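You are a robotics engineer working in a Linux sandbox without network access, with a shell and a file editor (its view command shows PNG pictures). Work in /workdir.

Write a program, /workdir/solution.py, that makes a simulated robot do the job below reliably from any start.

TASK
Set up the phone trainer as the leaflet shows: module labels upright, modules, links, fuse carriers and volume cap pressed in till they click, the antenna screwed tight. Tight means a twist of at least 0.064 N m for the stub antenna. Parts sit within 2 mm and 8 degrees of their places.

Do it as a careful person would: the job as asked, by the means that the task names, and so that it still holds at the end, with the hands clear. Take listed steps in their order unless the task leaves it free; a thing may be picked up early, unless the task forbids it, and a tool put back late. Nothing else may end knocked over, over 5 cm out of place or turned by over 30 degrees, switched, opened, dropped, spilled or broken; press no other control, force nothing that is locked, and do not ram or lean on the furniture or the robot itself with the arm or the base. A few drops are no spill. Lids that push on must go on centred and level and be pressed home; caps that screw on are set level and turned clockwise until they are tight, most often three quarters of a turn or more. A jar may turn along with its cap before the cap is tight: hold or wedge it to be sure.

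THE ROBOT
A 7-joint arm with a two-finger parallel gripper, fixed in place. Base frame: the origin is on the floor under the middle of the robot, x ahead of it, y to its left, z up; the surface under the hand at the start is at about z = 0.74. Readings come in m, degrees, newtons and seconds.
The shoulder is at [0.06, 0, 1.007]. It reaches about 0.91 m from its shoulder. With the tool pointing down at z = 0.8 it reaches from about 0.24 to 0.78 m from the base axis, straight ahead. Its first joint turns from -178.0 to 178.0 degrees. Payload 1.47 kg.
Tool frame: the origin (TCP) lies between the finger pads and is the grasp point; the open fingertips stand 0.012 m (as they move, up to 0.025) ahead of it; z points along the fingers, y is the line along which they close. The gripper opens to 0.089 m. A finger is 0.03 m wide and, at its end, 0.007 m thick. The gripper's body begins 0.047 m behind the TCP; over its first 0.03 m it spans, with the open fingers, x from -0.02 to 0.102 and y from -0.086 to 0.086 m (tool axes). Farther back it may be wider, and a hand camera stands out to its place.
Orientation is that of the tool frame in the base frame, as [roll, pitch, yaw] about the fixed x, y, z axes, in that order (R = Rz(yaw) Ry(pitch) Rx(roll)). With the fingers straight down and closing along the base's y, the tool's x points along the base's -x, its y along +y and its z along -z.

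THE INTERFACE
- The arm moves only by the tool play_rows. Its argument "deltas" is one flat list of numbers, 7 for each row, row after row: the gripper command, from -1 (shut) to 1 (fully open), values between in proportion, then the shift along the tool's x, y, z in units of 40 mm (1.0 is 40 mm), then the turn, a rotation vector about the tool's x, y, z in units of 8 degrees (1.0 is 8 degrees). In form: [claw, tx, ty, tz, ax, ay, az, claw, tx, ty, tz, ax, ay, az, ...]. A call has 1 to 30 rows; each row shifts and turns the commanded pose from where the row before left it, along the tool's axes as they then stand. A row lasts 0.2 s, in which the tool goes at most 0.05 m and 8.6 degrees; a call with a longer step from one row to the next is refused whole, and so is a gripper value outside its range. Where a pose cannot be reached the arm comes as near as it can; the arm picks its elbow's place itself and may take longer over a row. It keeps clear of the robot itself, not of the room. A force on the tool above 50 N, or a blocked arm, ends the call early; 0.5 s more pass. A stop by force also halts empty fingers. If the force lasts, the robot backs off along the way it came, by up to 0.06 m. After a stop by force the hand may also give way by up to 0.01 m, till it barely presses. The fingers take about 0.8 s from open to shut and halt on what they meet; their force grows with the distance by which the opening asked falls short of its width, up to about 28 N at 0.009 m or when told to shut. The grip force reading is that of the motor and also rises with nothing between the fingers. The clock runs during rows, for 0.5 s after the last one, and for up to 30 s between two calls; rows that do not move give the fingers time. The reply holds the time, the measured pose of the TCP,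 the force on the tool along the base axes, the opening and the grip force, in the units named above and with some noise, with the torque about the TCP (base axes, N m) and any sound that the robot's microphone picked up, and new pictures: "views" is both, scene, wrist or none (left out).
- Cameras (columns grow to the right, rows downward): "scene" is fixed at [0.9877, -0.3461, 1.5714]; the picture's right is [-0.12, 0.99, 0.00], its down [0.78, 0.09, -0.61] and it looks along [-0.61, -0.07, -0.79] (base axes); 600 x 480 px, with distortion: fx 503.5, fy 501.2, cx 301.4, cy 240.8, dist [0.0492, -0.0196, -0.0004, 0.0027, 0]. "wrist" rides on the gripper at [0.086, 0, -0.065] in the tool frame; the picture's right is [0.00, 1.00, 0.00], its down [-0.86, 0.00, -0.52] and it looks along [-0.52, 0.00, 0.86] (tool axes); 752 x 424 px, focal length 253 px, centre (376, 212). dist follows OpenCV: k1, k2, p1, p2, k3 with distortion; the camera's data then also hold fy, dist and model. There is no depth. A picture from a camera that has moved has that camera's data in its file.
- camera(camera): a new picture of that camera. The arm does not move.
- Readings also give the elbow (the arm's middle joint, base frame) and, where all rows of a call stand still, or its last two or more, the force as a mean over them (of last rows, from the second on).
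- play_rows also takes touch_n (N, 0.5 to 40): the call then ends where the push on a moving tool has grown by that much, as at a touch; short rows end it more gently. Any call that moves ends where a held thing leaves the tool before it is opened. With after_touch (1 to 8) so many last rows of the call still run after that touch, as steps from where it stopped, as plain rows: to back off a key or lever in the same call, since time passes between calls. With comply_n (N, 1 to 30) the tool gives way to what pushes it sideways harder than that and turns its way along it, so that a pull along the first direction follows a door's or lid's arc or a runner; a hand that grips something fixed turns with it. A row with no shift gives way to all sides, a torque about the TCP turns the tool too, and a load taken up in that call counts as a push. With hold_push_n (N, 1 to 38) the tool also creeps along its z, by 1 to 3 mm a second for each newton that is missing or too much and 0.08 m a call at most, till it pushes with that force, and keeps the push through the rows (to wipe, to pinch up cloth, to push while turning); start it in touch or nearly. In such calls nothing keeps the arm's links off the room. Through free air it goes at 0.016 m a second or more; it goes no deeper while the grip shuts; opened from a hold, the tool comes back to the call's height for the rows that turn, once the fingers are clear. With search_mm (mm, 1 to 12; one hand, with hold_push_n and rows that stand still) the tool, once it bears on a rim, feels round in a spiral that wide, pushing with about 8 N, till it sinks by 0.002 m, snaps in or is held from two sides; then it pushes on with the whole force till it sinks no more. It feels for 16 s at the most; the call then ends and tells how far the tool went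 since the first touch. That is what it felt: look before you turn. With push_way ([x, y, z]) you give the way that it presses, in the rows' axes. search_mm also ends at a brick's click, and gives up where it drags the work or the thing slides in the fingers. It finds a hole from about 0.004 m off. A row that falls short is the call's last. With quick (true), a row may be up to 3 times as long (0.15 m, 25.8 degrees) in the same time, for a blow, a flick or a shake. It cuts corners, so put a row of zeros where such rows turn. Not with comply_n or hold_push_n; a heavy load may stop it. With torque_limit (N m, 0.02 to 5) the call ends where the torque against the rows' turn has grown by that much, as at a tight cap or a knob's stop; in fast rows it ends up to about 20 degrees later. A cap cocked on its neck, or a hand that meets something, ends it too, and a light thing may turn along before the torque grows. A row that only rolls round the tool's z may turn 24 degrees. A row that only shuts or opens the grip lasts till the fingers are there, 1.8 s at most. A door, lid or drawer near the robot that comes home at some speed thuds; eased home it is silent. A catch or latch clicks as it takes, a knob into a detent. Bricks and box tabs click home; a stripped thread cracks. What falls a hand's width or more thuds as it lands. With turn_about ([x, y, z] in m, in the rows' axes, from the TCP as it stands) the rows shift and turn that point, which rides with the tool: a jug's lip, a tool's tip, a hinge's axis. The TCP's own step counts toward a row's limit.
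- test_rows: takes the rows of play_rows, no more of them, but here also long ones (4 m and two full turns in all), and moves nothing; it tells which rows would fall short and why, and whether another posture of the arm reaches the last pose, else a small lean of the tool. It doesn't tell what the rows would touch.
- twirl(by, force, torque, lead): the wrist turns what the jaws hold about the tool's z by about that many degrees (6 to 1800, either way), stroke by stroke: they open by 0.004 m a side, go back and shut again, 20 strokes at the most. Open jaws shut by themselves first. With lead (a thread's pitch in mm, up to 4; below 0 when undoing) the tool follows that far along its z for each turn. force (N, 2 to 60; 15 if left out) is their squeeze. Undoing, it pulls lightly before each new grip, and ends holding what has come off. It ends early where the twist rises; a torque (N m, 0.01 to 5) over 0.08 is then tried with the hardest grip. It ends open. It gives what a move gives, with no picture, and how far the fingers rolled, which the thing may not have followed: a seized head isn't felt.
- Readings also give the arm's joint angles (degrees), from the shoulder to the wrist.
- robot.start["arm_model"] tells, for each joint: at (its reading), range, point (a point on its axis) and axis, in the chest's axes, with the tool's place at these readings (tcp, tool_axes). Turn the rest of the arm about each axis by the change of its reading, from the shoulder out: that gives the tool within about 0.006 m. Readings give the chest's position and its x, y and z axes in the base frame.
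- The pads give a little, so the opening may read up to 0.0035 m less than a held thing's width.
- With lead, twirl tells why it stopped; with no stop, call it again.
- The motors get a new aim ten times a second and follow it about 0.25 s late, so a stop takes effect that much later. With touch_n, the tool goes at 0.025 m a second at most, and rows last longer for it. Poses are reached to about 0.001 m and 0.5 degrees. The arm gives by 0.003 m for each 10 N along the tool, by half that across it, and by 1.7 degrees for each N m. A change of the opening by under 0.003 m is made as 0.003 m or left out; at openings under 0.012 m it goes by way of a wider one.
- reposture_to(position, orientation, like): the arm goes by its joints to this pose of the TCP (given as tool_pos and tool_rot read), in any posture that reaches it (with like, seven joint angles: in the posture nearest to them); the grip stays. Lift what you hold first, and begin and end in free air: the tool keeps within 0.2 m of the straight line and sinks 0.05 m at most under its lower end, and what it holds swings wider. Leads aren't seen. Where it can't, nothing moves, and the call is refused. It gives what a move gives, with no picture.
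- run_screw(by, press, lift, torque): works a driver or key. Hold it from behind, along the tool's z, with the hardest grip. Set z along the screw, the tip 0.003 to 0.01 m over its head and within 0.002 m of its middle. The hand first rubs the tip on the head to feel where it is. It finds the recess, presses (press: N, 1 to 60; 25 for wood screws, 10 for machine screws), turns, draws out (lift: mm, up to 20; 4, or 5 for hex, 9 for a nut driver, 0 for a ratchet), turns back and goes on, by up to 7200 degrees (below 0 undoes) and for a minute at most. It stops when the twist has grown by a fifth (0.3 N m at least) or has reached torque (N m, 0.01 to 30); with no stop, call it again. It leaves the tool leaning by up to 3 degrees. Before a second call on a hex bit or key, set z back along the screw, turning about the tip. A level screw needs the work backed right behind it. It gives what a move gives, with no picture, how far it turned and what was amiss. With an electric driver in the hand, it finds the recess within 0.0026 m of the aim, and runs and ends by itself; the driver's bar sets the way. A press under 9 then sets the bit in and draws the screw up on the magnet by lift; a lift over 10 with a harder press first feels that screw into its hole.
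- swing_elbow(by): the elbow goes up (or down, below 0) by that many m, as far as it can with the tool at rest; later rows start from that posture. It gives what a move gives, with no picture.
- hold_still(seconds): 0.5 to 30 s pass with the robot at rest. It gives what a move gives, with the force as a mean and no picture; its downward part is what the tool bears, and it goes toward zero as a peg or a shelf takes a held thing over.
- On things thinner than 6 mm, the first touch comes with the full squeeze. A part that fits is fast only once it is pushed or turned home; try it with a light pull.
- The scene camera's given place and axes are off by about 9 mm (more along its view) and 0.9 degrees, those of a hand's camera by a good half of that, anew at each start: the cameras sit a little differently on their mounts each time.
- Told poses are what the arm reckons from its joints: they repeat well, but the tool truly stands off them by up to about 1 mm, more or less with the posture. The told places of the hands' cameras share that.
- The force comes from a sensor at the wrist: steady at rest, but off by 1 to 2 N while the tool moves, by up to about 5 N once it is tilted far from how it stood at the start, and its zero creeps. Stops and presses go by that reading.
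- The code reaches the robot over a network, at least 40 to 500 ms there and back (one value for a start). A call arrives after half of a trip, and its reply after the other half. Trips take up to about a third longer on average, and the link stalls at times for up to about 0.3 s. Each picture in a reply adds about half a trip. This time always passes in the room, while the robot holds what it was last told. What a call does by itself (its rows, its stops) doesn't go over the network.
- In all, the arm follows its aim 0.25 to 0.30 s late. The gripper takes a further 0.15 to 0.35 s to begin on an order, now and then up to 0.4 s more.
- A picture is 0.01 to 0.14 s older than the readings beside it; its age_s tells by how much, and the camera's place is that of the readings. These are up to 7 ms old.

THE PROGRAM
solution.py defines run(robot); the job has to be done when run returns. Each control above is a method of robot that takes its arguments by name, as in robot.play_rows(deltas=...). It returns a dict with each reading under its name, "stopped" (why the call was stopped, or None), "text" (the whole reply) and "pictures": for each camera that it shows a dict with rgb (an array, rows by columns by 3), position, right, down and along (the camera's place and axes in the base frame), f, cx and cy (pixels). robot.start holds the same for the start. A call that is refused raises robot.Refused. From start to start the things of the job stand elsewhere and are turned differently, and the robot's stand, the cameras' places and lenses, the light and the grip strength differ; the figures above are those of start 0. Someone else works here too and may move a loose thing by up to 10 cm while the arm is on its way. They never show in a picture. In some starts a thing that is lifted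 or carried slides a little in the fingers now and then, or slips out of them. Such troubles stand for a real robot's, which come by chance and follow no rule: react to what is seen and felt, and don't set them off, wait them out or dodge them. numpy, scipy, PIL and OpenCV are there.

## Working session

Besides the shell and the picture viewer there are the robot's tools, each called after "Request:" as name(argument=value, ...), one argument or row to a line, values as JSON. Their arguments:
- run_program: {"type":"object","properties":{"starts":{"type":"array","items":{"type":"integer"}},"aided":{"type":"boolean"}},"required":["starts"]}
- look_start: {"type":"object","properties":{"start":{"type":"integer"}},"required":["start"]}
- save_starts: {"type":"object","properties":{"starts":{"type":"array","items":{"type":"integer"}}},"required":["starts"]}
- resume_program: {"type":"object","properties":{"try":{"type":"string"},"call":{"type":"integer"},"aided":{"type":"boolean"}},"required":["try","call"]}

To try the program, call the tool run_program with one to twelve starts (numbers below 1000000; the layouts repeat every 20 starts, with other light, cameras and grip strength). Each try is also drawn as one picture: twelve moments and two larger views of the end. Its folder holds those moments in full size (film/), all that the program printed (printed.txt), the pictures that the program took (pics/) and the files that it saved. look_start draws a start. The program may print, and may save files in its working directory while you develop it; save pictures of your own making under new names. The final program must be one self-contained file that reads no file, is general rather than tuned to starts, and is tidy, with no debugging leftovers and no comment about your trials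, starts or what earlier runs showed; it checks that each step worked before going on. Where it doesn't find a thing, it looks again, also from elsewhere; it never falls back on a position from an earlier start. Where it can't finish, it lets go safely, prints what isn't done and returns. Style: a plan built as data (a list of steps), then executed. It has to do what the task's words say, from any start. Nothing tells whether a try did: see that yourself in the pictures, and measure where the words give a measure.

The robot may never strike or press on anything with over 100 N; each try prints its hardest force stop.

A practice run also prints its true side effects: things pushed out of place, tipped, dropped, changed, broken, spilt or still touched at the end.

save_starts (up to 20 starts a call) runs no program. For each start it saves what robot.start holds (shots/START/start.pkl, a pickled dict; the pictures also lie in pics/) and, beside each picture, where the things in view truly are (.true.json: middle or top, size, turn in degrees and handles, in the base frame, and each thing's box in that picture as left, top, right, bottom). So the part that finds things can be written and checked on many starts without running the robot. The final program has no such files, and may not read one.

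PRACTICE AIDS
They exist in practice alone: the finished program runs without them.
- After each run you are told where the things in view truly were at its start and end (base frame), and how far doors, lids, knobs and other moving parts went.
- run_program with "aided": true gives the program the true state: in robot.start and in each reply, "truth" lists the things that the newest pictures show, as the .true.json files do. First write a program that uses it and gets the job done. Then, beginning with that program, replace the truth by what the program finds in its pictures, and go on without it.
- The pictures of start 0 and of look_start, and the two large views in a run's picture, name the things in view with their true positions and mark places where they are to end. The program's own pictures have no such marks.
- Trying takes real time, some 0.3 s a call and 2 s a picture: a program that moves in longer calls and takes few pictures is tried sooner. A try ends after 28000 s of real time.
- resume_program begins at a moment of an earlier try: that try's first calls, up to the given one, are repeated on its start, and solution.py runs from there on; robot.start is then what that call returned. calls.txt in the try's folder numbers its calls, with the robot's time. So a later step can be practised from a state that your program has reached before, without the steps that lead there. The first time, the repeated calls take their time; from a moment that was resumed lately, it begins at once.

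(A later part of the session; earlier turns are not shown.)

```bash
cd /workdir && cat src/d_tumbled.py src/e_chain.py src/f_arm.py
```

```text
# ---------------------------------------------------------------- parts that have fallen

def contrast(colours, others):
    change = np.log((colours + 5) / (others + 5))
    return np.hypot(change.mean(-1), TINT_GAIN * change.std(-1))


def colour_map(view, colour):
    """How much each pixel looks like a patch of a colour that belongs to none of the known things."""
    levels = np.clip(view.rgb * 160 / view.white, 0, 255).astype(np.uint8)
    near, wide = (cv2.medianBlur(levels, size).astype(np.float32) for size in (7, 91))
    hue, tint, bright = cv2.split(cv2.cvtColor(near, cv2.COLOR_RGB2HSV))
    light = wide.mean(2)
    if colour in HUES:
        fitting = (np.abs((hue - HUES[colour] + 180) % 360 - 180) < 20) & (tint > 0.28)
    elif colour == "black":
        fitting = (bright < 0.55 * light) & (tint < 0.3)
    else:
        fitting = (bright > (0.42 if colour == "grey" else 0.6) * light) & (tint < 0.16)
    likeness = np.float32(fitting * np.tanh(contrast(near, wide) / 0.3))
    for hull, pose in view.blockers:
        if hull is not PANEL_BODY:
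            rim = cv2.convexHull(np.int32(np.clip(view.project(apply(pose, hull.points)), -9999, 9999)))
            cv2.fillConvexPoly(likeness, rim, 0)
            cv2.polylines(likeness, [rim], True, 0, 5)
    return likeness


def patches(view, colour, size):
    """The patches of a colour, about size pixels wide, that have a sharp border all round, as (merit, pixel)."""
    likeness = colour_map(view, colour)
    merit = cv2.GaussianBlur(likeness, (0, 0), size / 4) - 0.7 * cv2.GaussianBlur(likeness, (0, 0), size)
    peaks = np.argwhere((merit == cv2.dilate(merit, np.ones((int(size),) * 2))) & (merit > 0.1))
    spokes, found = np.arange(1.1 * size)[:, None, None] * circle(1.0, 0.0)[:, :2], []
    for y, x in peaks:
        rays = view.colours(spokes + (x, y))
        inside = np.median(rays[:int(0.2 * size)], (0, 1))
        border = np.minimum(contrast(rays[3:], rays[:-3]).max(0), 1.5 * contrast(inside, np.median(rays[-7:], 0)))
        found.append((merit[y, x] * np.tanh(np.percentile(border, 20) / 0.25), np.array([x, y])))
    return [patch for patch in found if patch[0] > 0.08]


def ground_under(point, panel):
    """The point of the panel's face or of the mat that lies under a point."""
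    on_panel = np.all(np.abs(apply(inverse(panel), point)[:2]) < np.array(PANEL_FACE) / 2)
    return np.r_[point[:2], panel[2, 3] - (0 if on_panel else PANEL_HEIGHT)]


def rests_of(kind):
    """The turns at which a part can rest on a level top, from upright to upside down."""
    tipped = [turn("x", tilt) @ turn("z", roll)
              for tilt in KINDS[kind].tilts for roll in range(0, 360, 90 if tilt > 45 else 180)]
    return [np.eye(4), *tipped, turn("x", 180)]


def rested(kind, rotation, place):
    """The pose of a part that is turned so and rests on a place, under its middle."""
    part = Part(kind, None, rotation)
    return shift(*(place - (*part.middle[:2], part.points[:, 2].min()))) @ rotation


class Search:
    """Rates poses of a part by the edges and the colour that several views show there."""

    STEPS = np.arange(-0.009, 0.0091, 0.003)

    def __init__(self, views, kind, colour):
        self.views, self.shape = views, WHOLE_SHAPES[kind]
        self.fields = [cv2.GaussianBlur(np.dstack(edge_field(view.rgb)[1]), (0, 0), 1.5) for view in views]
        self.likenesses = [colour_map(view, colour) for view in views]
        self.inner = 0.75 * self.shape.hulls[-1].points[::9] + 0.125 * KINDS[kind].top * UP

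    @staticmethod
    def sampled(image, view, points, offsets):
        """An image's values at some points, for each of some small shifts."""
        middle = points.mean(0)
        pixels = view.project(points) + (view.project(middle + offsets) - view.project(middle))[:, None]
        return cv2.remap(image, np.float32(pixels), None, cv2.INTER_LINEAR)

    def middle(self, line):
        """The point near a line of sight at which the views agree on the colour."""
        points = line[:, None] + [(x, y, 0) for x in self.STEPS for y in self.STEPS]
        merit = sum(cv2.remap(cv2.GaussianBlur(likeness, (0, 0), 10), np.float32(view.project(points)), None, cv2.INTER_LINEAR)
                    for view, likeness in zip(self.views, self.likenesses))
        return points.reshape(-1, 3)[merit.argmax()]

    def rated(self, pose, offsets):
        """The merit of the best of some shifts of a pose, and the shifted pose."""
        merit = np.zeros(len(offsets))
        for view, field, likeness in zip(self.views, self.fields, self.likenesses):
            points, tangents = (values[::2] for values in self.shape.edges(apply(inverse(pose), view.eye))[:2])
            ny, nx = unit(view.project(apply(pose, points + 0.0005 * tangents)) - view.project(apply(pose, points))).T
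            across = self.sampled(field, view, apply(pose, points), offsets) * np.c_[nx * nx, -2 * nx * ny, ny * ny]
            merit += across.sum(2).mean(1) + 0.3 * self.sampled(likeness, view, apply(pose, self.inner), offsets).mean(1)
        return merit.max(), shift(*offsets[merit.argmax()]) @ pose

    def best(self, poses, heights, spread):
        """The best fits, as (pose, support), that begin near some of many poses."""
        offsets = np.array(list(itertools.product(self.STEPS, self.STEPS, heights)))
        starts = sorted((self.rated(pose, offsets) for pose in poses), key=lambda start: -start[0])
        return [fit_shape(self.views, self.shape, pose, spread, (4, 3, 2, 1.5), np.eye(4)) for _, pose in starts[:14]]


def fit_fallen(views, kind, colour, line, panel, bodies):
    """The part that lies on a line of sight, clear of the known bodies, at rest or propped on something; or None."""
    model, search = KINDS[kind], Search(views, kind, colour)
    middle = search.middle(np.array([point for point in line if point[2] > ground_under(point, panel)[2] + 0.004]))
    yaws = [turn("z", yaw) for yaw in range(0, 360, 15)]
    resting = [rested(kind, yaw @ rest, ground_under(middle, panel)) for rest in rests_of(kind) for yaw in yaws]
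    askew = [shift(*middle) @ yaw @ turn("x", tilt) @ turn("z", roll) @ shift(0, 0, -model.top / 2) for yaw in yaws
             for tilt in range(0, 181, 30) for roll in range(0, model.repeat if model.repeat and tilt % 180 else 1, 45)]
    parts = [Part(kind, colour, *fit) for fit in search.best(resting, (0,), (0.004, 0.004, 0.0005, 0.3, 0.3, 10))]
    parts += [Part(kind, colour, *fit, propped=True)
              for fit in search.best(askew, (-0.006, 0, 0.006), (0.004, 0.004, 0.004, 10, 10, 10))]
    note("fallen", *(max(p.support for p in parts if p.propped == k) for k in (0, 1)), apply(inverse(panel), middle) * 1e3)
    parts = [part for part in parts if part.support > 0.55 + 0.08 * part.propped
             and all(hull.gap(apply(inverse(pose) @ part.pose, search.inner)).min() > -0.001 for hull, pose in bodies)
             and sum(view.sees(part.middle[None])[0] for view in views) > 1]
    return max(parts, key=lambda part: part.support - 0.08 * part.propped, default=None)


# ---------------------------------------------------------------- the arm

class Chain:
    """The arm's joints and links, to choose postures that keep clear of the leaflet."""

    SWINGS = (0, 20, -20, 40, -40, 60, -60, 75, 90)

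    def __init__(self, start):
        model = start["arm_model"]
        chest = pose_of(np.transpose(start["chest axes"]), start["chest position"])
        self.zero, self.limits = np.array(model["at"]), np.array(model["range"])
        self.points, self.axes = apply(chest, model["point"]), unit(np.array(model["axis"]) @ chest[:3, :3].T)
        self.tool = chest @ pose_of(np.transpose(model["tool_axes"]), model["tcp"])
        self.shoulder = self.points[1]
        self.hand = [*finger_boxes(0.06)[-2:], np.array([(-0.02, 0.102), (-0.086, 0.086), (-0.09, -0.047)])]
        self.obstacle = None

    def forward(self, joints):
        """The tool's pose, and each joint's point and axis."""
        pose, points, axes = np.eye(4), [], []
        for point, axis, change in zip(self.points, self.axes, np.radians(joints - self.zero)):
            points.append(apply(pose, point))
            axes.append(pose[:3, :3] @ axis)
            rotation = cv2.Rodrigues(axis * change)[0]
            pose = pose @ pose_of(rotation, point - rotation @ point)
        return pose @ self.tool, np.array(points), np.array(axes)

    def solve(self, pose, seed):
        """Joint angles for a pose, near the seed and with its swing (the third joint); or None."""
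        joints = np.array(seed, float)
        for _ in range(40):
            now, points, axes = self.forward(joints)
            miss = np.r_[pose[:3, 3] - now[:3, 3], 0.3 * cv2.Rodrigues(pose[:3, :3] @ now[:3, :3].T)[0].ravel()]
            if np.linalg.norm(miss) < 0.0003:
                joints = (joints + 180) % 360 - 180
                free = np.all((joints > self.limits[:, 0] + 5) & (joints < self.limits[:, 1] - 5))
                return joints if free and joints[3] > 36 and joints[5] > 16 else None
            slopes = np.vstack([np.cross(axes, now[:3, 3] - points).T, 0.3 * axes.T])
            slopes[:, 2] = 0
            change = slopes.T @ np.linalg.solve(slopes @ slopes.T + 1e-4 * np.eye(6), miss)
            joints += np.degrees(change / max(1, np.abs(change).max() / 0.35))
        return None

    def room(self, joints):
        """How far the arm and the open hand keep from the obstacle."""
        if self.obstacle is None:
            return np.inf
        tool, points, axes = self.forward(joints)
        elbow, wrist, ahead = points[3], points[4], tool[:3, 2]
        forearm = wrist - 0.17 * axes[4]
        links = [(points[1], points[2] - 0.06 * axes[2], 0.05), (wrist, points[6] - 0.07 * ahead, 0.045),
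                 (points[6] - 0.1 * ahead, tool[:3, 3] - 0.09 * ahead, 0.05), (forearm, wrist, 0.045)]
        for side in (-1, 1):
            links += [(elbow + side * 0.045 * axes[3], forearm, 0.046), (elbow + side * 0.045 * axes[3], elbow, 0.05),
                      (forearm, wrist + side * 0.05 * axes[5], 0.042)]
        gaps = [box_gap(apply(inverse(tool), self.obstacle), limits) for limits in self.hand]
        for start, end, radius in links:
            share = np.clip((self.obstacle - start) @ (end - start) / np.sum((end - start) ** 2), 0, 1)
            gaps.append(np.linalg.norm(self.obstacle - start - share[:, None] * (end - start), axis=1).min() - radius)
        return min(gaps)

    def posture(self, *poses):
        """The joint angles for the first pose whose swing suits all the poses best, and the room it leaves."""
        toward = np.degrees(np.arctan2(*(poses[0][:3, 3] - self.shoulder)[1::-1]))
        roll = (toward - yaw_of(poses[0] @ turn("z", 90)) - 90 + 180) % 360 - 180
        seeds = {0: (toward, 45, 0, 75, 0, 45, roll)}
        best = (-np.inf, None, -np.inf)
        for swing in self.SWINGS:
            seed = np.array(seeds[min(seeds, key=lambda known: abs(known - swing))], float)
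            seed[2] = swing
            first = self.solve(poses[0], seed)
            if first is None:
                continue
            seeds[swing] = first
            solved = [first] + [self.solve(pose, first) for pose in poses[1:]]
            if all(joints is not None for joints in solved):
                room = min(self.room(joints) for joints in solved)
                best = max(best, (min(room, 0.06) - 0.0001 * abs(swing), first, room), key=lambda option: option[0])
                if room > 0.06:
                    break
        return best[1:]


class Arm:
    """Moves the tool and keeps the newest readings."""

    def __init__(self, robot):
        self.robot, self.chain = robot, Chain(robot.start)
        self.opening, self.clicks, self.picture = MAX_OPENING, 0, None
        self.read(robot.start)
        self.aim, self.free_force = self.pose, self.force

    def read(self, reply):
        self.pose = pose_of(Rotation.from_euler("xyz", reply["tool_rot"], degrees=True).as_matrix(), reply["tool_pos"])
        self.joints = np.array(reply["joint angles"], float)
        self.force = np.array(reply.get("mean force", reply["force"]), float)
        self.moment = np.array(reply["moment"], float)
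        self.width, self.stopped, self.text = reply["grip_width"], reply["stopped"], reply["text"]
        self.picture = reply.get("pictures", {}).get("wrist")
        self.clicks += any("heard" in line and ("snap" in line or "click" in line) for line in self.text.splitlines())
        if self.stopped:
            self.aim = self.pose
        if "left the tool" in self.text:
            raise Trouble("it has slipped out of the fingers")

    def move(self, *poses, still=0, step=0.04, loaded=False, look=False, **options):
        """Goes straight from pose to pose, then rests for some rows. True if nothing stopped it.

        Under load the tool lags its aim, so the rows then go on from the aim.
        """
        if not loaded:
            self.aim = self.pose
        changes = []
        for pose in poses:
            start = self.aim
            count = int(max(distance(start, pose) / step, angle(start, pose) / 8)) + 1
            for share in np.arange(1, count + 1) / count:
                following = between(start, pose, share)
                changes.append(six_of(inverse(self.aim) @ following))
                self.aim = following
        claw = float(np.clip(2 * self.opening / MAX_OPENING - 1, -1, 1))
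        rows = [(claw, *change[:3] / 0.04, *np.degrees(change[3:]) / 8) for change in changes + [np.zeros(6)] * still]
        for first in range(0, len(rows), 30):
            views = "wrist" if look and first + 30 >= len(rows) else "none"
            self.read(self.robot.play_rows(deltas=np.ravel(rows[first:first + 30]).tolist(), views=views, **options))
            if "out of reach" in self.text:
                raise Trouble("the arm falls short of a pose")
            if self.stopped:
                return False
        return True

    def set_opening(self, opening, look=False):
        self.opening = opening
        self.move(still=3, look=look)

    def snapshot(self):
        """The hand camera's picture from where the tool is."""
        if self.picture is None:
            self.move(still=1, look=True)
        return self.picture

    def lowest(self, pose, load):
        """The height of the lowest point of the hand and of what it carries (points in the tool's frame)."""
        return apply(pose, np.vstack([corners_of(hand_boxes(self.width)), load]))[:, 2].min()

    def route(self, goal, posture, floor, load):
        """Legs (pose, joints) to a goal: up, across with everything above the floor, and down."""
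        chain = self.chain
        for height in floor + np.array([0.002, 0.015, 0.03, 0.06, 0.1, 0.15, 0.2, 0.25, 0.3]):
            up, over = (raised(pose, max(height - self.lowest(pose, load), 0)) for pose in (self.pose, goal))
            legs = [(up, chain.solve(up, self.joints) if distance(up, self.pose) else self.joints),
                    (over, chain.solve(over, posture)), (goal, chain.solve(goal, posture))]
            if any(joints is None for _, joints in legs):
                continue
            across = np.linspace(legs[0][1], legs[1][1], 24)
            need = min(0.03, chain.room(legs[0][1]), chain.room(legs[2][1])) - 0.003
            if all(self.lowest(chain.forward(joints)[0], load) > floor and chain.room(joints) > need for joints in across):
                return legs
        raise Trouble("there is no free way for the arm")

    def travel(self, goal, posture, floor, load):
        """Goes to a goal in free air and ends in the given posture's swing."""
        for pose, joints in self.route(goal, posture, floor, load):
            if distance(pose, self.pose) < 0.003 and angle(pose, self.pose) < 1 and abs(joints[2] - self.joints[2]) < 10:
                continue
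            if np.abs(joints - self.joints).max() < 15 and abs(joints[2] - self.joints[2]) < 10:
                self.move(pose)
            else:
                self.reposture(pose, joints)
            if self.stopped:
                raise Trouble(f"the arm was stopped: {self.stopped}")

    def reposture(self, pose, joints):
        orientation = Rotation.from_matrix(pose[:3, :3]).as_euler("xyz", degrees=True)
        try:
            self.read(self.robot.reposture_to(position=pose[:3, 3].tolist(), orientation=orientation.tolist(),
                                              like=joints.tolist()))
        except self.robot.Refused as refusal:
            raise Trouble(f"the arm refused a move: {refusal}") from None

    def push(self, limit, deepest, rim=np.inf):
        """Presses straight down till a click, a force or a height of the TCP, then relaxes. True at a click.

        While the TCP is higher than rim, a light force ends it. The arm bends
        outward as it pushes, so its aim is drawn inward to match.
        """
        start, clicks, aside = self.pose, self.clicks, np.zeros(3)
        inward = unit((self.chain.shoulder - start[:3, 3]) * (1, 1, 0))
        for depth in np.arange(0.003, 0.06, 0.003):
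            bend = max(depth - 0.001 - (start[2, 3] - self.pose[2, 3]), 0)
            self.move(shift(*(aside + 0.42 * bend * inward - depth * UP)) @ start, still=2, loaded=True)
            load, height = self.force - self.free_force, self.pose[2, 3]
            aside += 0.0002 * load * (1, 1, 0)
            if self.clicks > clicks or self.stopped or height < deepest or load[2] > (LIGHT_PUSH if height > rim else limit):
                break
        self.move(pose_of(start[:3, :3], self.pose[:3, 3]), still=2, step=0.01, loaded=True)
        return self.clicks > clicks
```

```bash
cd /workdir && cat src/g_bench.py src/h_hand.py
```

```text
# ---------------------------------------------------------------- the bench

def hand_pose(x, y, z, yaw, lean):
    """The tool pointing down. At yaw 0 it closes along y, the camera toward x; lean tips the hand away from the camera."""
    return level((x, y, z), yaw) @ turn("x", 180) @ turn("y", lean)


FIRST_LOOKS = [hand_pose(0, 0.04, 0.16, -90, 15), hand_pose(0, 0.03, 0.22, -90, 20), hand_pose(0.03, 0, 0.2, 0, 20)]
CALIBRATION_LOOKS = [hand_pose(0, -0.03, 0.086, -90, 25), hand_pose(0, 0.05, 0.086, -90, -15),
                     hand_pose(-0.03, 0, 0.106, 180, 0), hand_pose(0.03, 0, 0.086, 0, 25)]
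SURVEYS = [
    [hand_pose(0.33, 0.02, 0.10, 0, 0), hand_pose(-0.32, 0.078, 0.15, -90, 20)],
    [hand_pose(-0.27, 0.03, 0.11, 0, 5), hand_pose(0.29, 0.095, 0.15, -90, 20)],
    [hand_pose(0.42, 0.1, 0.13, -90, 20), hand_pose(0.22, -0.04, 0.13, -90, 25), hand_pose(0, -0.04, 0.13, -90, 25),
     hand_pose(-0.22, -0.02, 0.13, -90, 25), hand_pose(-0.42, 0.14, 0.13, -90, 20)],
]
SWEEP = [(0, 0), (0.27, 0), (-0.3, 0), (0.14, -0.1), (-0.14, -0.1), (0.42, 0.1), (-0.42, 0.1)]
FREE_SPOTS = [(0.41, 0.07), (0.41, 0.0), (-0.21, 0.0), (-0.21, 0.08)]
NO_LOAD = np.zeros((0, 3))


class Bench:
    """What is known of the panel, the leaflet and the parts, and the looking that keeps it so."""

    def __init__(self, robot):
        self.robot, self.arm = robot, Arm(robot)
        self.mount, self.white, self.panel, self.leaflet = np.eye(4), np.full(3, 200.0), None, None
        self.loose, self.nests, self.mounted = [], [], {}

    def seat(self, step, panel=None):
        """The pose in which a step's part is to end."""
        return (self.panel if panel is None else panel) @ shift(*step.place, KINDS[step.kind].seat)

    def standing(self):
        return self.loose + [Part(step.kind, step.colour, self.seat(step)) for step in self.mounted]

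    def add_loose(self, part):
        """Notes a part that stands upright again, in a nest or on the mat."""
        self.loose.append(part)
        self.nests = [(kind, nest) for kind, nest in self.nests if distance(nest, part.pose) > 0.01]

    def free_spots(self):
        """Frames on the mat at which nothing stands."""
        obstacles = self.obstacles()
        spots = apply(self.panel, np.c_[FREE_SPOTS, np.zeros(len(FREE_SPOTS))])
        return [self.ground(spot) for spot in spots if np.linalg.norm((obstacles - spot)[:, :2], axis=1).min() > 0.035]

    def stands_for(self, kind):
        """The free poses in which a kind of part can stand upright, the nearest to the panel first."""
        model = KINDS[kind]
        if not model.foot:
            return [spot @ turn("z", yaw) for spot in self.free_spots() for yaw in range(0, 360, 45)]
        nests = [nest for other, nest in self.nests if KINDS[other].sides[1] >= model.sides[1]]
        nests.sort(key=lambda nest: distance(nest, self.panel))
        return [nest @ turn("z", half) for nest in nests for half in (0, 180)]

    def floor(self):
        """The height above which the hand and its load pass over everything but the leaflet."""
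        return max([self.panel[2, 3] + 0.024] + [part.points[:, 2].max() for part in self.standing()]) + 0.012

    def bodies(self):
        """The known things that a part cannot lie in, as (hull, pose)."""
        nests = [(NEST_BODIES[kind], pose) for kind, pose in self.nests]
        return [(PANEL_BODY, self.panel), *nests, *(body for part in self.standing() for body in part.blockers())]

    def obstacles(self, but=None):
        """Points on the edges of everything that stands up from the panel and the mat."""
        parts = [part for part in self.standing() if part is not but]
        nests = self.nests + [(part.kind, part.pose) for part in self.loose if part is not but and part.model.foot]
        return np.vstack([apply(self.panel, PANEL_RIM), *(part.points for part in parts),
                          *(apply(pose, NEST_BODIES[kind].points) for kind, pose in nests)])

    def go(self, goal, *then, load=NO_LOAD):
        """Travels to a pose, in a posture that also suits the poses that are to follow."""
        posture, room = self.arm.chain.posture(goal, *then)
        if room < LEAST_ROOM:
            raise Trouble("a place is out of the arm's reach")
        self.arm.travel(goal, posture, self.floor(), load)

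    def view(self, but=None):
        """The hand camera's view, with the fingers and the known things as what may hide others."""
        view = View(self.arm.snapshot(), self.mount, self.white)
        view.blockers = [(box(*limits), self.arm.pose) for limits in finger_boxes(self.arm.width)]
        view.blockers += [(PANEL_BODY, self.panel), (LEAFLET_BODY, self.leaflet)]
        view.blockers += [blocker for part in self.standing() if part is not but for blocker in part.blockers()]
        return view

    def open_up(self):
        """Finds the panel and the leaflet, calibrates the hand camera and looks for the parts."""
        self.find_furniture()
        behind = inverse(self.panel) @ self.leaflet
        if not any(self.calibrate_camera(span) for span in (0.07, 0.14, 0.14)):
            raise Trouble("the hand camera cannot be calibrated")
        self.place_leaflet(self.panel @ behind)
        self.survey(SURVEYS[0])

    def calibrate_camera(self, span):
        """Measures the panel, the hand camera's mount and the colour of white together. True if they fit."""
        self.panel, view = self.look_for_panel(span, np.arange(-0.021, 0.022, 0.007))
        views = [view]
        for look in CALIBRATION_LOOKS:
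            self.go(self.panel @ look)
            views.append(self.view())
        sightings = [find_sockets(view, self.panel, 0.025) for view in views]
        if sum(len(points) >= 12 for points, _ in sightings) < 4:
            return False
        mount, panel, miss = calibrate(views, sightings, self.panel)
        note("calibrated", six_of(mount) * 1e3, panel[:3, 3] * 1e3, yaw_of(panel), miss, [len(p) for p, _ in sightings])
        if miss > 0.3:
            return False
        face = views[0].colours(views[0].project(apply(panel, SOCKETS + (0, 0.01, 0))))
        self.mount, self.panel, self.white = mount, panel, np.median(face, 0) / PANEL_TINT
        return True

    def find_furniture(self):
        """The panel and the leaflet, roughly, from the scene camera; the hand rises out of the way between looks."""
        picture = self.robot.start["pictures"]["scene"]
        for _ in range(3):
            view = View(picture)
            panel = find_panel(view, view.on_plane(view.centre, TABLE_HEIGHT), 0.6, [TABLE_HEIGHT + PANEL_HEIGHT])
            for half_turn in (0, 180) if panel is not None else ():
                self.panel = panel @ turn("z", half_turn)
                leaflet = find_leaflet(view, self.panel)
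                if leaflet is not None:
                    return self.place_leaflet(leaflet)
            self.arm.move(raised(self.arm.pose, 0.08))
            picture = self.robot.camera(camera="scene")["pictures"]["scene"]
        raise Trouble("the panel and its leaflet are not in sight")

    def place_leaflet(self, pose):
        xs, ys = (np.linspace(-size / 2, size / 2, count) for size, count in zip(LEAFLET_FACE, (36, 14)))
        self.leaflet, self.arm.chain.obstacle = pose, apply(pose, [(x, y, 0) for x in xs for y in ys])

    def look_for_panel(self, span, heights, load=NO_LOAD):
        """Looks at the whole panel from above; gives its pose and the view in which it was found."""
        for look in FIRST_LOOKS:
            self.go(self.panel @ look, load=load)
            view = self.view()
            view.blockers = view.blockers[:6]
            found = find_panel(view, self.panel[:3, 3], span, self.panel[2, 3] + heights)
            if found is not None:
                return min((found, found @ turn("z", 180)), key=lambda pose: angle(pose, self.panel)), view
        raise Trouble("the hand camera does not find the panel")

    def check_panel(self, load):
        """Finds the panel anew; if it has been moved, so has all that stands on its mat."""
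        found, _ = self.look_for_panel(0.14, np.zeros(1), load)
        found[2, 3] = self.panel[2, 3]
        note("checked", six_of(inverse(self.panel) @ found) * 1e3)
        if distance(found, self.panel) > 0.002 or angle(found, self.panel) > 0.7:
            moved, self.panel = found @ inverse(self.panel), found
            self.nests = [(kind, moved @ nest) for kind, nest in self.nests]
            for part in self.loose:
                part.pose = moved @ part.pose

    def track_panel(self, view):
        """The panel's pose as this view shows it, or None if it is no longer where it was."""
        view.blockers = [blocker for blocker in view.blockers if blocker[0] is not PANEL_BODY]
        anchors = find_sockets(view, self.panel, 0.002)
        panel, support = fit_shape([view], PANEL, self.panel, (0.002, 0.002, 0.0007, 0.15, 0.15, 0.5), (4, 2, 1.5), anchors=anchors)
        note("panel", six_of(inverse(self.panel) @ panel) * 1e3, round(support, 2), len(anchors[0]))
        if support < 0.45 and view.sees(apply(self.panel, PANEL.marks[0][0])).sum() > 12 and len(anchors[0]) < 8:
            return None
        self.panel = level((*panel[:2, 3], self.panel[2, 3]), yaw_of(panel))
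        return panel

    def ground(self, position):
        """A frame on the mat, turned like the panel."""
        return level((*position[:2], self.panel[2, 3] - PANEL_HEIGHT), yaw_of(self.panel))

    def survey(self, looks):
        """Looks for loose parts from some poses and notes those that are new."""
        for look in looks:
            try:
                self.go(self.panel @ look)
            except Trouble:
                continue
            known, self.loose = self.loose, []
            view = self.view()
            middle = view.on_plane(view.centre, self.panel[2, 3])
            found = find_parts(view, self.ground(middle), (0.22, 0.2))
            for part in sorted(known + found, key=lambda part: -part.trust):
                clear = PANEL_BODY.gap(apply(inverse(self.panel), part.pose[:3, 3])) > 0.01
                if clear and part.plausible and all(distance(part.pose, other.pose) > 0.015 for other in self.loose):
                    self.loose.append(part)
            note("survey", *(f"{p.colour} {p.kind[:4]} {(inverse(self.panel) @ p.pose)[:2, 3] * 1e3} {p.support:.2f};" for p in self.loose))

    def views_of(self, point):
        """Views of a place on the panel or the mat from all the sides that the hand can take."""
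        x, y, _ = apply(inverse(self.panel), point)
        height = self.floor() - self.panel[2, 3] + 0.05
        for yaw in (-90, 0, 180, 90, -45, -135):
            try:
                self.go(self.panel @ hand_pose(x, y, height, yaw, 12))
            except Trouble:
                continue
            yield self.view()

    def find_fallen(self, kind, colour, near):
        """Looks for a part that may lie any way, first round a place and then everywhere."""
        size, tried = 0.036 if kind == "module" else 0.02, []
        heights = self.panel[2, 3] + np.arange(-0.025, 0.05, 0.003)
        self.arm.set_opening(MAX_OPENING)
        for place in [near, *sorted(apply(self.panel, np.c_[SWEEP, np.zeros(len(SWEEP))]), key=lambda place: np.linalg.norm(place - near))]:
            for view in itertools.islice(self.views_of(place), 2):
                found = [(merit, np.array([view.on_plane(pixel, height) for height in heights]))
                         for merit, pixel in patches(view, colour, size * view.focal[0] / (view.eye[2] - self.panel[2, 3] + 0.03))]
                found = [(merit - 2 * np.linalg.norm(line[6, :2] - place[:2]), line) for merit, line in found]
                for merit, line in sorted(found, key=lambda patch: -patch[0])[:4]:
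                    if merit < -0.05 or any(np.linalg.norm(line - other, axis=1).min() < 0.008 for other in tried):
                        continue
                    tried.append(line[6])
                    note("patch", merit, apply(inverse(self.panel), line[6]) * 1e3)
                    views = list(itertools.islice(self.views_of(line[6]), 3))
                    part = len(views) > 1 and fit_fallen(views, kind, colour, line, self.panel, self.bodies())
                    if part:
                        note("found", part.support, part.propped, (inverse(self.panel) @ part.pose)[:3, 3] * 1e3, part.pose[2, :3])
                        return part
        raise Trouble("it is not to be found")


# ---------------------------------------------------------------- holding a part

# pose: the tool's in the part's frame; width: the part's between the fingers.
Grip = namedtuple("Grip", "pose width cost")


class Hand:
    """Grips a part, keeps track of it in the fingers, carries it and sets it down.

    held is the part's pose in the tool's frame, gape the opening with which it
    was taken, and astray the point near which a part lies in an unknown pose.
    """

    def __init__(self, bench):
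        self.bench, self.arm = bench, bench.arm
        self.part, self.held, self.gape, self.astray = None, None, MAX_OPENING, None

    def room(self, part, tool, openings, gap=0.002):
        """How freely the arm takes a pose at a part; below 0 the hand, shut or open, comes within gap of another thing."""
        points = apply(inverse(tool), self.bench.obstacles(but=part))
        if any(box_gap(points, limits) < gap for opening in openings for limits in hand_boxes(opening)):
            return -1.0
        return self.arm.chain.posture(tool, raised(tool, 0.07))[1]

    def suits(self, pose):
        """Whether the held part can be set down at a pose as it is gripped."""
        tool, openings = self.tool_for(pose), (self.arm.width, self.gape)
        return self.arm.lowest(tool, NO_LOAD) > pose[2, 3] and self.room(None, tool, openings, 0.0002) >= LEAST_ROOM

    def tool_for(self, pose):
        return pose @ inverse(self.held)

    def load(self):
        """The held part's outermost points, in the tool's frame."""
        return NO_LOAD if self.part is None else apply(self.held, WHOLE_SHAPES[self.part.kind].points)

    def hover(self, tool, least=0.0):
        """Brings the hand over a pose, with all of it and its load above everything that stands and a least height."""
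        height = max(self.bench.floor() + 0.003, least) - self.arm.lowest(tool, self.load())
        self.bench.go(raised(tool, height), tool, load=self.load())

    def rise(self):
        """Goes straight up till the hand and its load are above everything that stands."""
        arm = self.arm
        height = max(self.bench.floor() + 0.003 - arm.lowest(arm.pose, self.load()), 0.015)
        arm.move(raised(arm.pose, 0.014), raised(arm.pose, height), step=0.02)

    def close_on(self, part, grip):
        """Shuts the fingers on a part that lies between them, and measures how it sits there."""
        arm, bench = self.arm, self.bench
        bench.loose = [other for other in bench.loose if other is not part]
        self.part, self.held, self.gape = part, inverse(arm.pose) @ part.pose, arm.opening
        arm.set_opening(0.0, look=True)
        if not -0.004 < arm.width - grip.width < 0.003:
            self.release(astray=True)
            raise Trouble("the fingers did not close on it")
        spread = (0.0007, 0.0007, 0.0001, 0.5, 0.5, 1)
        pose, _ = fit_shape([bench.view()], part.model.shape, part.pose, spread, (3, 2, 1.5), np.eye(4))
        note("gripped", six_of(inverse(part.pose) @ pose) * 1e3, (inverse(bench.panel) @ pose)[:3, 3] * 1e3, (inverse(arm.pose) @ pose)[:3, 3] * 1e3)
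        self.held, self.astray = inverse(arm.pose) @ pose, None

    def release(self, astray=False):
        """Opens the fingers as wide as they were before the grip."""
        if astray:
            self.astray = apply(self.arm.pose @ self.held, self.part.model.top / 2 * UP)
        self.part, self.held = None, None
        self.arm.set_opening(self.gape)

    def track_held(self, view):
        """Checks how the part sits in the fingers, and notes it anew if it has slid."""
        arm, shape = self.arm, self.part.model.shape
        if arm.width < EMPTY_WIDTH:
            raise Trouble("it has slipped out of the fingers")
        old = arm.pose @ self.held
        pose, support = best_fit(view, shape, [raised(old, -drop) for drop in np.arange(0, 0.013, 0.002)],
                                 (0.0003, 0.0003, 0.0015, 0.2, 0.2, 0.2))
        middle = arm.pose @ shift(0, 0, fingertip(arm.width) - 0.008)
        swings = [middle @ shift(x, 0, z) @ turn("y", pitch) @ inverse(middle) @ old
                  for x in (-0.003, 0, 0.003) for z in (0, 0.003, 0.006) for pitch in (-12, -6, 0, 6, 12)]
        swung, better = best_fit(view, shape, swings, (0.0015, 0.0005, 0.0015, 0.3, 3, 0.3), arm.pose)
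        note("held", (inverse(old) @ pose)[:3, 3] * 1e3, round(support, 2), "or", six_of(inverse(old) @ swung) * 1e3, round(better, 2), arm.width)
        if better > support + 0.15:
            pose, support = swung, better
        if support < 0.35:
            raise Trouble("it does not sit in the fingers as it should")
        if distance(pose, old) > 0.0012 or angle(pose, old) > 2:
            self.held = inverse(arm.pose) @ pose
        view.blockers += [(hull, pose) for hull in shape.hulls]

    def approach(self, seat):
        """Lowers the held part till its foot is just over its hole, and takes a picture there."""
        if not self.arm.move(self.tool_for(raised(seat, self.part.model.lead + 0.007)), still=2, look=True, touch_n=6):
            raise Trouble("it met something on the way down")

    def set_in(self, seat, force):
        """Lowers the held part's foot into its hole, feeling round for it if need be. True at a click."""
        arm, lead = self.arm, self.part.model.lead
        clicks, arm.free_force = arm.clicks, arm.force
        home = self.tool_for(seat)
        if arm.move(raised(home, lead + 0.003), raised(home, -0.002), touch_n=5) or arm.clicks > clicks:
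            return arm.clicks > clicks
        note("inserted", six_of(inverse(seat) @ arm.pose @ self.held) * 1e3)
        rim = max(home[2, 3] + lead - 0.0035, arm.pose[2, 3] - 0.003)
        if not arm.push(force, home[2, 3] - 0.002, rim) and arm.pose[2, 3] > rim:
            arm.move(still=5, hold_push_n=LIGHT_PUSH, search_mm=4, push_way=(-arm.pose[2, :3]).tolist())
            note("searched", six_of(inverse(seat) @ arm.pose @ self.held) * 1e3)
            if arm.clicks == clicks and arm.pose[2, 3] > rim:
                raise Trouble("it does not go in")
        return arm.clicks > clicks

    def park(self, stand):
        """Stands the held part in an empty nest or on the mat."""
        arm, bench, part = self.arm, self.bench, self.part
        self.hover(self.tool_for(stand))
        self.track_held(bench.view())
        self.approach(stand)
        self.track_held(bench.view())
        self.set_in(stand, LIGHT_PUSH)
        note("parked", (inverse(stand) @ arm.pose @ self.held)[:3, 3] * 1e3)
        if distance(arm.pose @ self.held, stand) > 0.005:
            raise Trouble("it does not go down on its stand")
        bench.add_loose(Part(part.kind, part.colour, stand))
        self.release()
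        self.rise()

    def lay(self, tool):
        """Lowers the hand to a pose, or till something touches the mat, and lets go there."""
        self.hover(tool)
        self.arm.move(raised(tool, 0.02), still=2, touch_n=6)
        self.arm.move(raised(tool, -0.001), touch_n=3)
        note("laid", (inverse(tool) @ self.arm.pose)[:3, 3] * 1e3)
        self.release(astray=True)
        self.rise()

    def put_aside(self):
        """Lays the held part on a free spot, however it sits in the fingers."""
        for spot, yaw in itertools.product(self.bench.free_spots(), (-90, 0, 180, 90)):
            tool = spot @ hand_pose(0, 0, fingertip(self.arm.width) + 0.002, yaw, 0)
            if self.room(None, tool, (self.arm.width, self.gape)) >= FAIR_ROOM:
                return self.lay(tool)
        raise Trouble("there is no free spot to put it down")
```

```bash
cd /workdir && cat src/i_righter.py src/j_fitter.py
```

```text
# ---------------------------------------------------------------- standing a fallen part up

LEANS = (0, 15, -15, 30, -30, 38, -38, 45, -45, 52, 60)
PLAY = 0.0045

# One move with a fallen part: its grip, and the pose in which it is put down.
Move = namedtuple("Move", "grip pose")


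def lying_grips(part, ground):
    """Ways to take a part as it lies, with the hand above a height."""
    model, pose = part.model, part.pose
    spine = np.linspace(0, model.top, 22)[:, None] * UP
    for axis, width in enumerate((*model.sides, model.top + model.foot)[:3 if model.foot else 2]):
        if abs(pose[2, axis]) > 0.55:
            continue
        down = unit(pose[:3, axis] * pose[2, axis] - UP)
        middle = apply(pose, (model.top - model.foot * (axis == 2)) / 2 * UP)
        corners, tip = corners_of(hand_boxes(width)), fingertip(width)
        for side, lean, slide, back in itertools.product((1, -1), LEANS, (0, -0.006, 0.006), (0, 0.005)):
            across = side * pose[:3, axis]
            frame = pose_of(np.c_[np.cross(across, down), across, down], middle)
            tool = frame @ shift(slide, 0, 0) @ turn("y", lean) @ shift(0, 0, 0.009 - tip)
            sunk = max(ground + 0.002 - apply(tool, corners)[:, 2].min(), 0)
            tool = shift(*(sunk / down[2] - back) * down) @ tool
            x, _, z = apply(inverse(tool) @ pose, spine).T
            covered = np.mean((np.abs(x) < 0.0145) & (z < tip - 0.0005)) * model.top
            if covered > 0.0045 and (axis < 2 or not slide):
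                yield Grip(inverse(pose) @ tool, width, 0.3 * abs(lean) - 2000 * min(covered, 0.012) + 20 * (axis == 2))


class Righter:
    """Brings a fallen part upright into a nest or onto the mat, laying it down on the way where one move won't do."""

    def __init__(self, hand):
        self.hand, self.bench, self.arm = hand, hand.bench, hand.arm
        self.known, self.failed = {}, []

    def options(self, part, slack):
        """Pairs of a grip and a rest whose tilt is at most slack more than the part's, the best first."""
        options = []
        for grip in lying_grips(part, ground_under(part.middle, self.bench.panel)[2]):
            corners = corners_of(hand_boxes(grip.width))
            for rest in rests_of(part.kind):
                tool, upright = rest @ grip.pose, tilt_of(rest) < 1
                change = np.degrees(np.arccos(np.clip(rest[2, :3] @ part.pose[2, :3], -1, 1)))
                if abs(tool[2, 1]) > 0.1 or tool[2, 2] > -0.4 or tilt_of(rest) > tilt_of(part.pose) + slack:
                    continue
                pose = rested(part.kind, rest, np.zeros(3))
                drop = max(0.002 - apply(pose @ grip.pose, corners)[:, 2].min(), 0)
                if drop < (0.0005 if upright and part.model.foot else 0.006) and change < (55 if part.propped else 100):
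                    lean = 180 - tilt_of(tool)
                    cost = 100 * (not upright) + tilt_of(rest) + grip.cost + 0.3 * lean + 4000 * drop
                    options.append((cost, grip, raised(pose, drop)))
        return [option[1:] for option in sorted(options, key=lambda option: option[0])]

    def places(self, part, rest):
        """The poses in which a part may be put down in a rest (its pose on a level top)."""
        if tilt_of(rest) < 1 and part.model.foot:
            return self.bench.stands_for(part.kind)
        return [spot @ turn("z", yaw) @ rest for spot in self.bench.free_spots() for yaw in range(0, 360, 45)]

    def fits(self, part, pose, grip, gap):
        key = tuple((pose @ grip.pose).round(4).ravel())
            openings = (grip.width, grip.width + 2 * PLAY)
            self.known[key] = self.hand.room(part, pose @ grip.pose, openings, gap) >= FAIR_ROOM

    def plan(self, part, slack=50):
        """The first of the moves that bring a part upright, or None."""
        for grip, rest in self.options(part, slack):
            tool = part.pose @ grip.pose
            if any(distance(tool, other) < 0.004 and angle(tool, other) < 10 for other in self.failed):
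                continue
            if not self.fits(part, part.pose, grip, 0.001):
                continue
            for pose in self.places(part, rest):
                if self.fits(part, pose, grip, 0.002) and (tilt_of(pose) < 1 or self.leads_on(part, pose)):
                    return Move(grip, pose)
        return None

    def leads_on(self, part, pose):
        """Whether a part that is laid down in a pose can be brought upright from there."""
        lying = Part(part.kind, part.colour, pose)
        lying.pose = rested(part.kind, pose, ground_under(lying.middle, self.bench.panel))
        key = (part.kind, *lying.pose.round(3).ravel())
            self.known[key] = self.plan(lying, -20) is not None

    def take(self, part, grip):
        """Grips a part as it lies and lifts it; where that fails, the grip is not tried again."""
        hand, arm, tool = self.hand, self.arm, part.pose @ grip.pose
        self.failed.append(tool)
        near = shift(*0.03 * unit(UP - tool[:3, 1] * tool[2, 1])) @ tool
        hand.hover(near, part.points[:, 2].max() + 0.015)
        arm.set_opening(grip.width + 2 * PLAY)
        if not arm.move(near, tool, still=1, touch_n=5):
            raise Trouble("the fingers met something on the way down")
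        hand.close_on(part, grip)
        if not arm.move(raised(arm.pose, 0.02), touch_n=10):
            hand.release(astray=True)
            raise Trouble("it is caught on something")
        hand.rise()
        self.failed = []

    def move(self, part):
        """Takes a part and puts it down upright, or a step nearer to that."""
        self.known = {}
        move = self.plan(part)
        if move is None:
            raise Trouble("it lies where the hand cannot take it")
        note("righting", tilt_of(part.pose), "lean", 180 - tilt_of(part.pose @ move.grip.pose), 180 - tilt_of(move.pose @ move.grip.pose), "to", tilt_of(move.pose), move.grip.width)
        self.take(part, move.grip)
        if tilt_of(move.pose) < 1 and part.model.foot:
            self.hand.park(move.pose)
        else:
            self.hand.lay(move.pose @ move.grip.pose)


# ---------------------------------------------------------------- the steps

def grips_of(model):
    """Ways to hold an upright part, the simplest first."""
    grips = []
    costs = {360: (6, 0, 9, 12), 180: (0, 20, 4, 24), 0: (0, 6, 9, 12)}[model.repeat]
    for yaw, cost in zip((0, -90, 180, 90), costs):
        width = model.sides[yaw % 180 == 0]
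        for lean in (0,) if model is KINDS["antenna"] else (0, 10, 15, 20, 25, 30, 35, 40, -15):
            slant = np.radians(abs(lean))
            depth = model.depth - 0.009 * np.cos(slant) - 0.015 * np.sin(slant)
            pose = hand_pose(0, 0, model.top - depth, yaw, lean) @ shift(0, 0, 0.009 - fingertip(width))
            grips.append(Grip(pose, width, 0.001 * (cost + 0.4 * abs(lean))))
    return sorted(grips, key=lambda grip: grip.cost)


class Fitter:
    """Takes the plan's steps, one part after the other."""

    def __init__(self, bench):
        self.bench, self.arm, self.hand = bench, bench.arm, Hand(bench)
        self.righter = Righter(self.hand)

    def complete(self, step):
        """Takes a step, and takes it up again where it went wrong. True if it is done."""
        failed_with = None
        for attempt in range(ATTEMPTS):
            try:
                if attempt:
                    self.recover(start_over=self.hand.part is failed_with)
                    failed_with = self.hand.part
                self.do(step)
                return True
            except Trouble as trouble:
                print(f"The {step.colour} {step.kind}: {trouble}.")
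        return False

    def do(self, step):
        if self.hand.astray is not None and self.hand.part is None:
            self.retrieve(step)
        if step not in self.bench.mounted:
            self.fetch(step)
            self.insert(step)
        if not self.bench.mounted[step]:
            {"press": self.press, "screw": self.screw}[step.finish](step)

    def recover(self, start_over):
        """Rises clear and checks on the held part and the panel; to start over, the part is laid aside."""
        arm, hand = self.arm, self.hand
        arm.move(still=3)
        note("recover", arm.width, start_over)
        if hand.part is not None and arm.width < EMPTY_WIDTH:
            hand.release(astray=True)
        hand.rise()
        self.bench.check_panel(hand.load())
        if hand.part is not None and start_over:
            hand.put_aside()

    def retrieve(self, step):
        """Finds the step's part where it has fallen or was laid down, and stands it up."""
        bench, hand = self.bench, self.hand
        for _ in range(ATTEMPTS):
            part = bench.find_fallen(step.kind, step.colour, hand.astray)
            hand.astray = part.middle
            off = inverse(bench.seat(step)) @ self.aligned(part, part.pose)
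            if angle(off, np.eye(4)) < 12 and np.hypot(*off[:2, 3]) < 0.003 and off[2, 3] < 0.008:
                bench.mounted[step], hand.astray = False, None
            elif tilt_of(part.pose) < 5 and abs(part.points[:, 2].min() - bench.ground(part.middle)[2, 3]) < 0.003:
                bench.add_loose(part)
                hand.astray = None
            else:
                self.righter.move(part)
            if hand.astray is None:
                return
        raise Trouble("it will not stand up")

    def fetch(self, step):
        """Gets a step's part into a grip that suits its place, if need be by setting it down and taking it anew."""
        hand, target = self.hand, self.bench.seat(step)
        for _ in range(3):
            if hand.part is None:
                self.pick(*self.choose(step))
            if hand.suits(target) and (step.finish != "screw" or self.held_on_axis()):
                return
            stand = next(filter(hand.suits, self.stands_toward(hand.part, target)), None)
            if stand is None:
                raise Trouble("there is no stand from which to take it anew")
            hand.park(stand)
        raise Trouble("no grip suits its place")

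    def held_on_axis(self):
        """Whether the held part stands along the tool's axis, so that the wrist can spin it."""
        held = self.hand.held
        return np.hypot(*held[:2, 3]) < 0.003 and tilt_of(held) > 175

    def choose(self, step):
        """A loose part for a step, and a grip for it; the hand looks further afield till it has one."""
        bench, target = self.bench, self.bench.seat(step)
        for looks in [[]] + SURVEYS:
            bench.survey(looks)
            parts = [part for part in bench.loose if (part.kind, part.colour) == (step.kind, step.colour)]
            for part in sorted(parts, key=lambda part: (part.trust < 0.6, distance(part.pose, bench.panel))):
                places = itertools.chain([target], self.stands_toward(part, target))
                grip = next(filter(None, (self.plan_grip(part, place) for place in places)), None)
                if grip:
                    return part, grip
        self.hand.astray = bench.panel[:3, 3]
        raise Trouble("none stands within reach")

    def aligned(self, part, pose):
        """Of the poses in which an upright part looks the same, the one turned most like the panel."""
        off = (yaw_of(self.bench.panel) - yaw_of(pose) + 180) % 360 - 180
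        repeat = part.model.repeat
        return pose @ turn("z", 0 if repeat == 360 else repeat * round(off / repeat) if repeat else off)

    def plan_grip(self, part, target):
        """The best grip that suits both where a part stands and its target, or None."""
        part.pose = self.aligned(part, part.pose)
        best, best_merit = None, -np.inf
        for grip in grips_of(part.model):
            if AMPLE_ROOM - grip.cost <= best_merit:
                break
            openings = (grip.width, grip.width + 2 * CLEARANCE)
            room = self.hand.room(part, part.pose @ grip.pose, openings)
            if room >= FAIR_ROOM:
                room = min(room, self.hand.room(part, target @ grip.pose, openings), AMPLE_ROOM)
            if room >= FAIR_ROOM and room - grip.cost > best_merit:
                best, best_merit = grip, room - grip.cost
        return best

    def stands_toward(self, part, target):
        """The free stands from which a part can be taken anew for its target."""
        return (stand for stand in self.bench.stands_for(part.kind)
                if self.plan_grip(Part(part.kind, part.colour, stand), target))

    def sight(self, part):
        """Measures a standing part anew; False if it is gone or is not as it seemed."""
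        view = self.bench.view(but=part)
        found = find_parts(view, self.bench.ground(part.pose[:3, 3]), (0.012, 0.012), [part.kind])
        found.append(settle(view, part.kind, part.pose))
        found = [seen for seen in found if seen and seen.plausible]
        note("sight", *(f"{p.colour} {p.kind} {(inverse(part.pose) @ p.pose)[:3, 3] * 1e3} {p.support:.2f}" for p in found))
        if not found:
            self.bench.loose.remove(part)
            return False
        seen = max(found, key=lambda seen: seen.support)
        pose = self.aligned(seen, seen.pose)
        same = (seen.kind, seen.colour) == (part.kind, part.colour) and angle(pose, part.pose) < 15
        part.kind, part.colour, part.pose, part.seen_close = seen.kind, seen.colour, pose, True
        return same

    def pick(self, part, grip):
        """Grips a standing part and lifts it out of its nest."""
        bench, arm, hand = self.bench, self.arm, self.hand
        hand.hover(part.pose @ grip.pose)
        arm.set_opening(grip.width + 2 * CLEARANCE, look=True)
        if not self.sight(part):
            raise Trouble("it does not stand as it was seen")
        tool = level(part.pose[:3, 3], yaw_of(part.pose)) @ grip.pose
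        if not arm.move(raised(tool, 0.025), tool, still=1, look=True, touch_n=6):
            raise Trouble("the fingers met something on the way down")
        pose, support = fit_standing(bench.view(but=part), part.model, part.pose)
        note("around", ((inverse(part.pose) @ pose)[:3, 3] * 1e3, support), (inverse(tool) @ arm.pose)[:3, 3] * 1e3)
        if support < 0.4 or distance(pose, part.pose) > 0.003:
            raise Trouble("it is not between the fingers")
        part.pose = pose
        hand.close_on(part, grip)
        if part.model.foot:
            bench.nests.append((part.kind, level(pose[:3, 3], yaw_of(pose))))
        hand.rise()

    def aim_at(self, step):
        """Looks at the held part and the panel; gives the part's seat as seen from here."""
        view = self.bench.view()
        self.hand.track_held(view)
        panel = self.bench.track_panel(view)
        if panel is None:
            raise Trouble("the panel is not where it was")
        return self.bench.seat(step, panel)

    def insert(self, step):
        """Sets the held part onto its place and pushes it as far as the grip allows."""
        bench, hand = self.bench, self.hand
        hand.hover(hand.tool_for(bench.seat(step)))
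        hand.approach(self.aim_at(step))
        seat = self.aim_at(step)
        if step.finish == "screw":
            return self.set_on_thread(step, seat)
        bench.mounted[step] = hand.set_in(seat, GRIP_PUSH)
        note("home", step.kind, bench.mounted[step], six_of(inverse(seat) @ self.arm.pose @ hand.held) * 1e3)
        hand.release()
        hand.rise()

    def set_on_thread(self, step, seat):
        """Lowers the held part over its stud, till it meets the thread."""
        arm, home, lead = self.arm, self.hand.tool_for(seat), KINDS[step.kind].lead
        if not self.held_on_axis():
            raise Trouble("it has slid off the tool's axis")
        start = home[2, 3] + lead + 0.0015
        arm.move(raised(home, lead + 0.003), home, touch_n=4)
        note("inserted", six_of(inverse(seat) @ arm.pose @ self.hand.held) * 1e3)
        if arm.pose[2, 3] > start:
            arm.move(still=5, hold_push_n=4, search_mm=4)
        if arm.pose[2, 3] > start:
            raise Trouble("it does not go over its stud")
        self.bench.mounted[step] = False

    def reach_over(self, step, tip):
        """Brings the hand over a step's place; gives the pose in which its shut fingers end at a height over the seat."""
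        chain, seat = self.arm.chain, self.bench.seat(step)
        tools = [seat @ hand_pose(0, 0, tip + fingertip(0), yaw, 0) for yaw in (0, 90, 180, 270)]
        tool = max(tools, key=lambda tool: min(chain.posture(tool)[1], AMPLE_ROOM) - 0.0002 * angle(tool, self.arm.pose))
        self.bench.go(raised(tool, 0.03), tool)
        return tool

    def press(self, step):
        """Pushes a part that stands on its place home with the fingertips, till it clicks or bears on the panel."""
        arm, tool = self.arm, self.reach_over(step, KINDS[step.kind].top)
        clicks, arm.opening = arm.clicks, 0.0
        arm.move(raised(tool, 0.018), still=4)
        arm.free_force = arm.force
        arm.move(raised(tool, -0.002), touch_n=4)
        clicked = arm.clicks > clicks or arm.push(FIRM_PUSH, tool[2, 3] - 0.003)
        note("pressed", clicked, (inverse(tool) @ arm.pose)[:3, 3] * 1e3)
        self.bench.mounted[step] = clicked or abs(arm.pose[2, 3] - tool[2, 3]) < 0.0008
        self.hand.rise()
        if not self.bench.mounted[step]:
            raise Trouble("it did not click")

    def screw(self, step):
        """Turns a part down its thread till it is tight."""
        arm, hand, model = self.arm, self.hand, KINDS[step.kind]
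        if hand.part is None:
            tool = self.reach_over(step, model.top + model.lead / 2 - model.depth)
            hand.gape = model.sides[0] + 2 * CLEARANCE
            arm.set_opening(hand.gape)
            if not arm.move(tool, touch_n=5):
                raise Trouble("the fingers met something on the way down")
        try:
            for _ in range(4):
                arm.read(self.bench.robot.twirl(by=720, force=20, torque=AIMED_TWIST, lead=0.7))
                if "rose to the torque" in arm.text:
                    break
            self.bench.mounted[step] = self.resists(1.2 * TIGHT_TWIST)
        finally:
            hand.release()
        hand.rise()
        if not self.bench.mounted[step]:
            raise Trouble("it is not tight")

    def resists(self, twist):
        """Grips what stands between the fingers and turns it clockwise a little; True once it takes a twist."""
        arm = self.arm
        arm.set_opening(0.0)
        arm.move(still=5)
        rest = arm.moment
        for _ in range(6):
            arm.move(arm.aim @ turn("z", 2), still=3, loaded=True)
            note("twist", arm.moment - rest, yaw_of(arm.pose))
            if abs(arm.moment - rest)[2] > twist:
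                return True
        return False

    def stand_clear(self):
        """Lays down what the fingers still hold and lifts the hand away from the work."""
        self.recover(start_over=True)


def run(robot):
    bench = Bench(robot)
    fitter = Fitter(bench)
    try:
        bench.open_up()
        for step in PLAN:
            if not fitter.complete(step):
                break
        fitter.stand_clear()
    except Trouble as trouble:
        print(f"Stopped: {trouble}.")
    for step in PLAN:
        if not bench.mounted.get(step):
            print(f"Not done: the {step.colour} {step.kind} of step {step.number}.")
```

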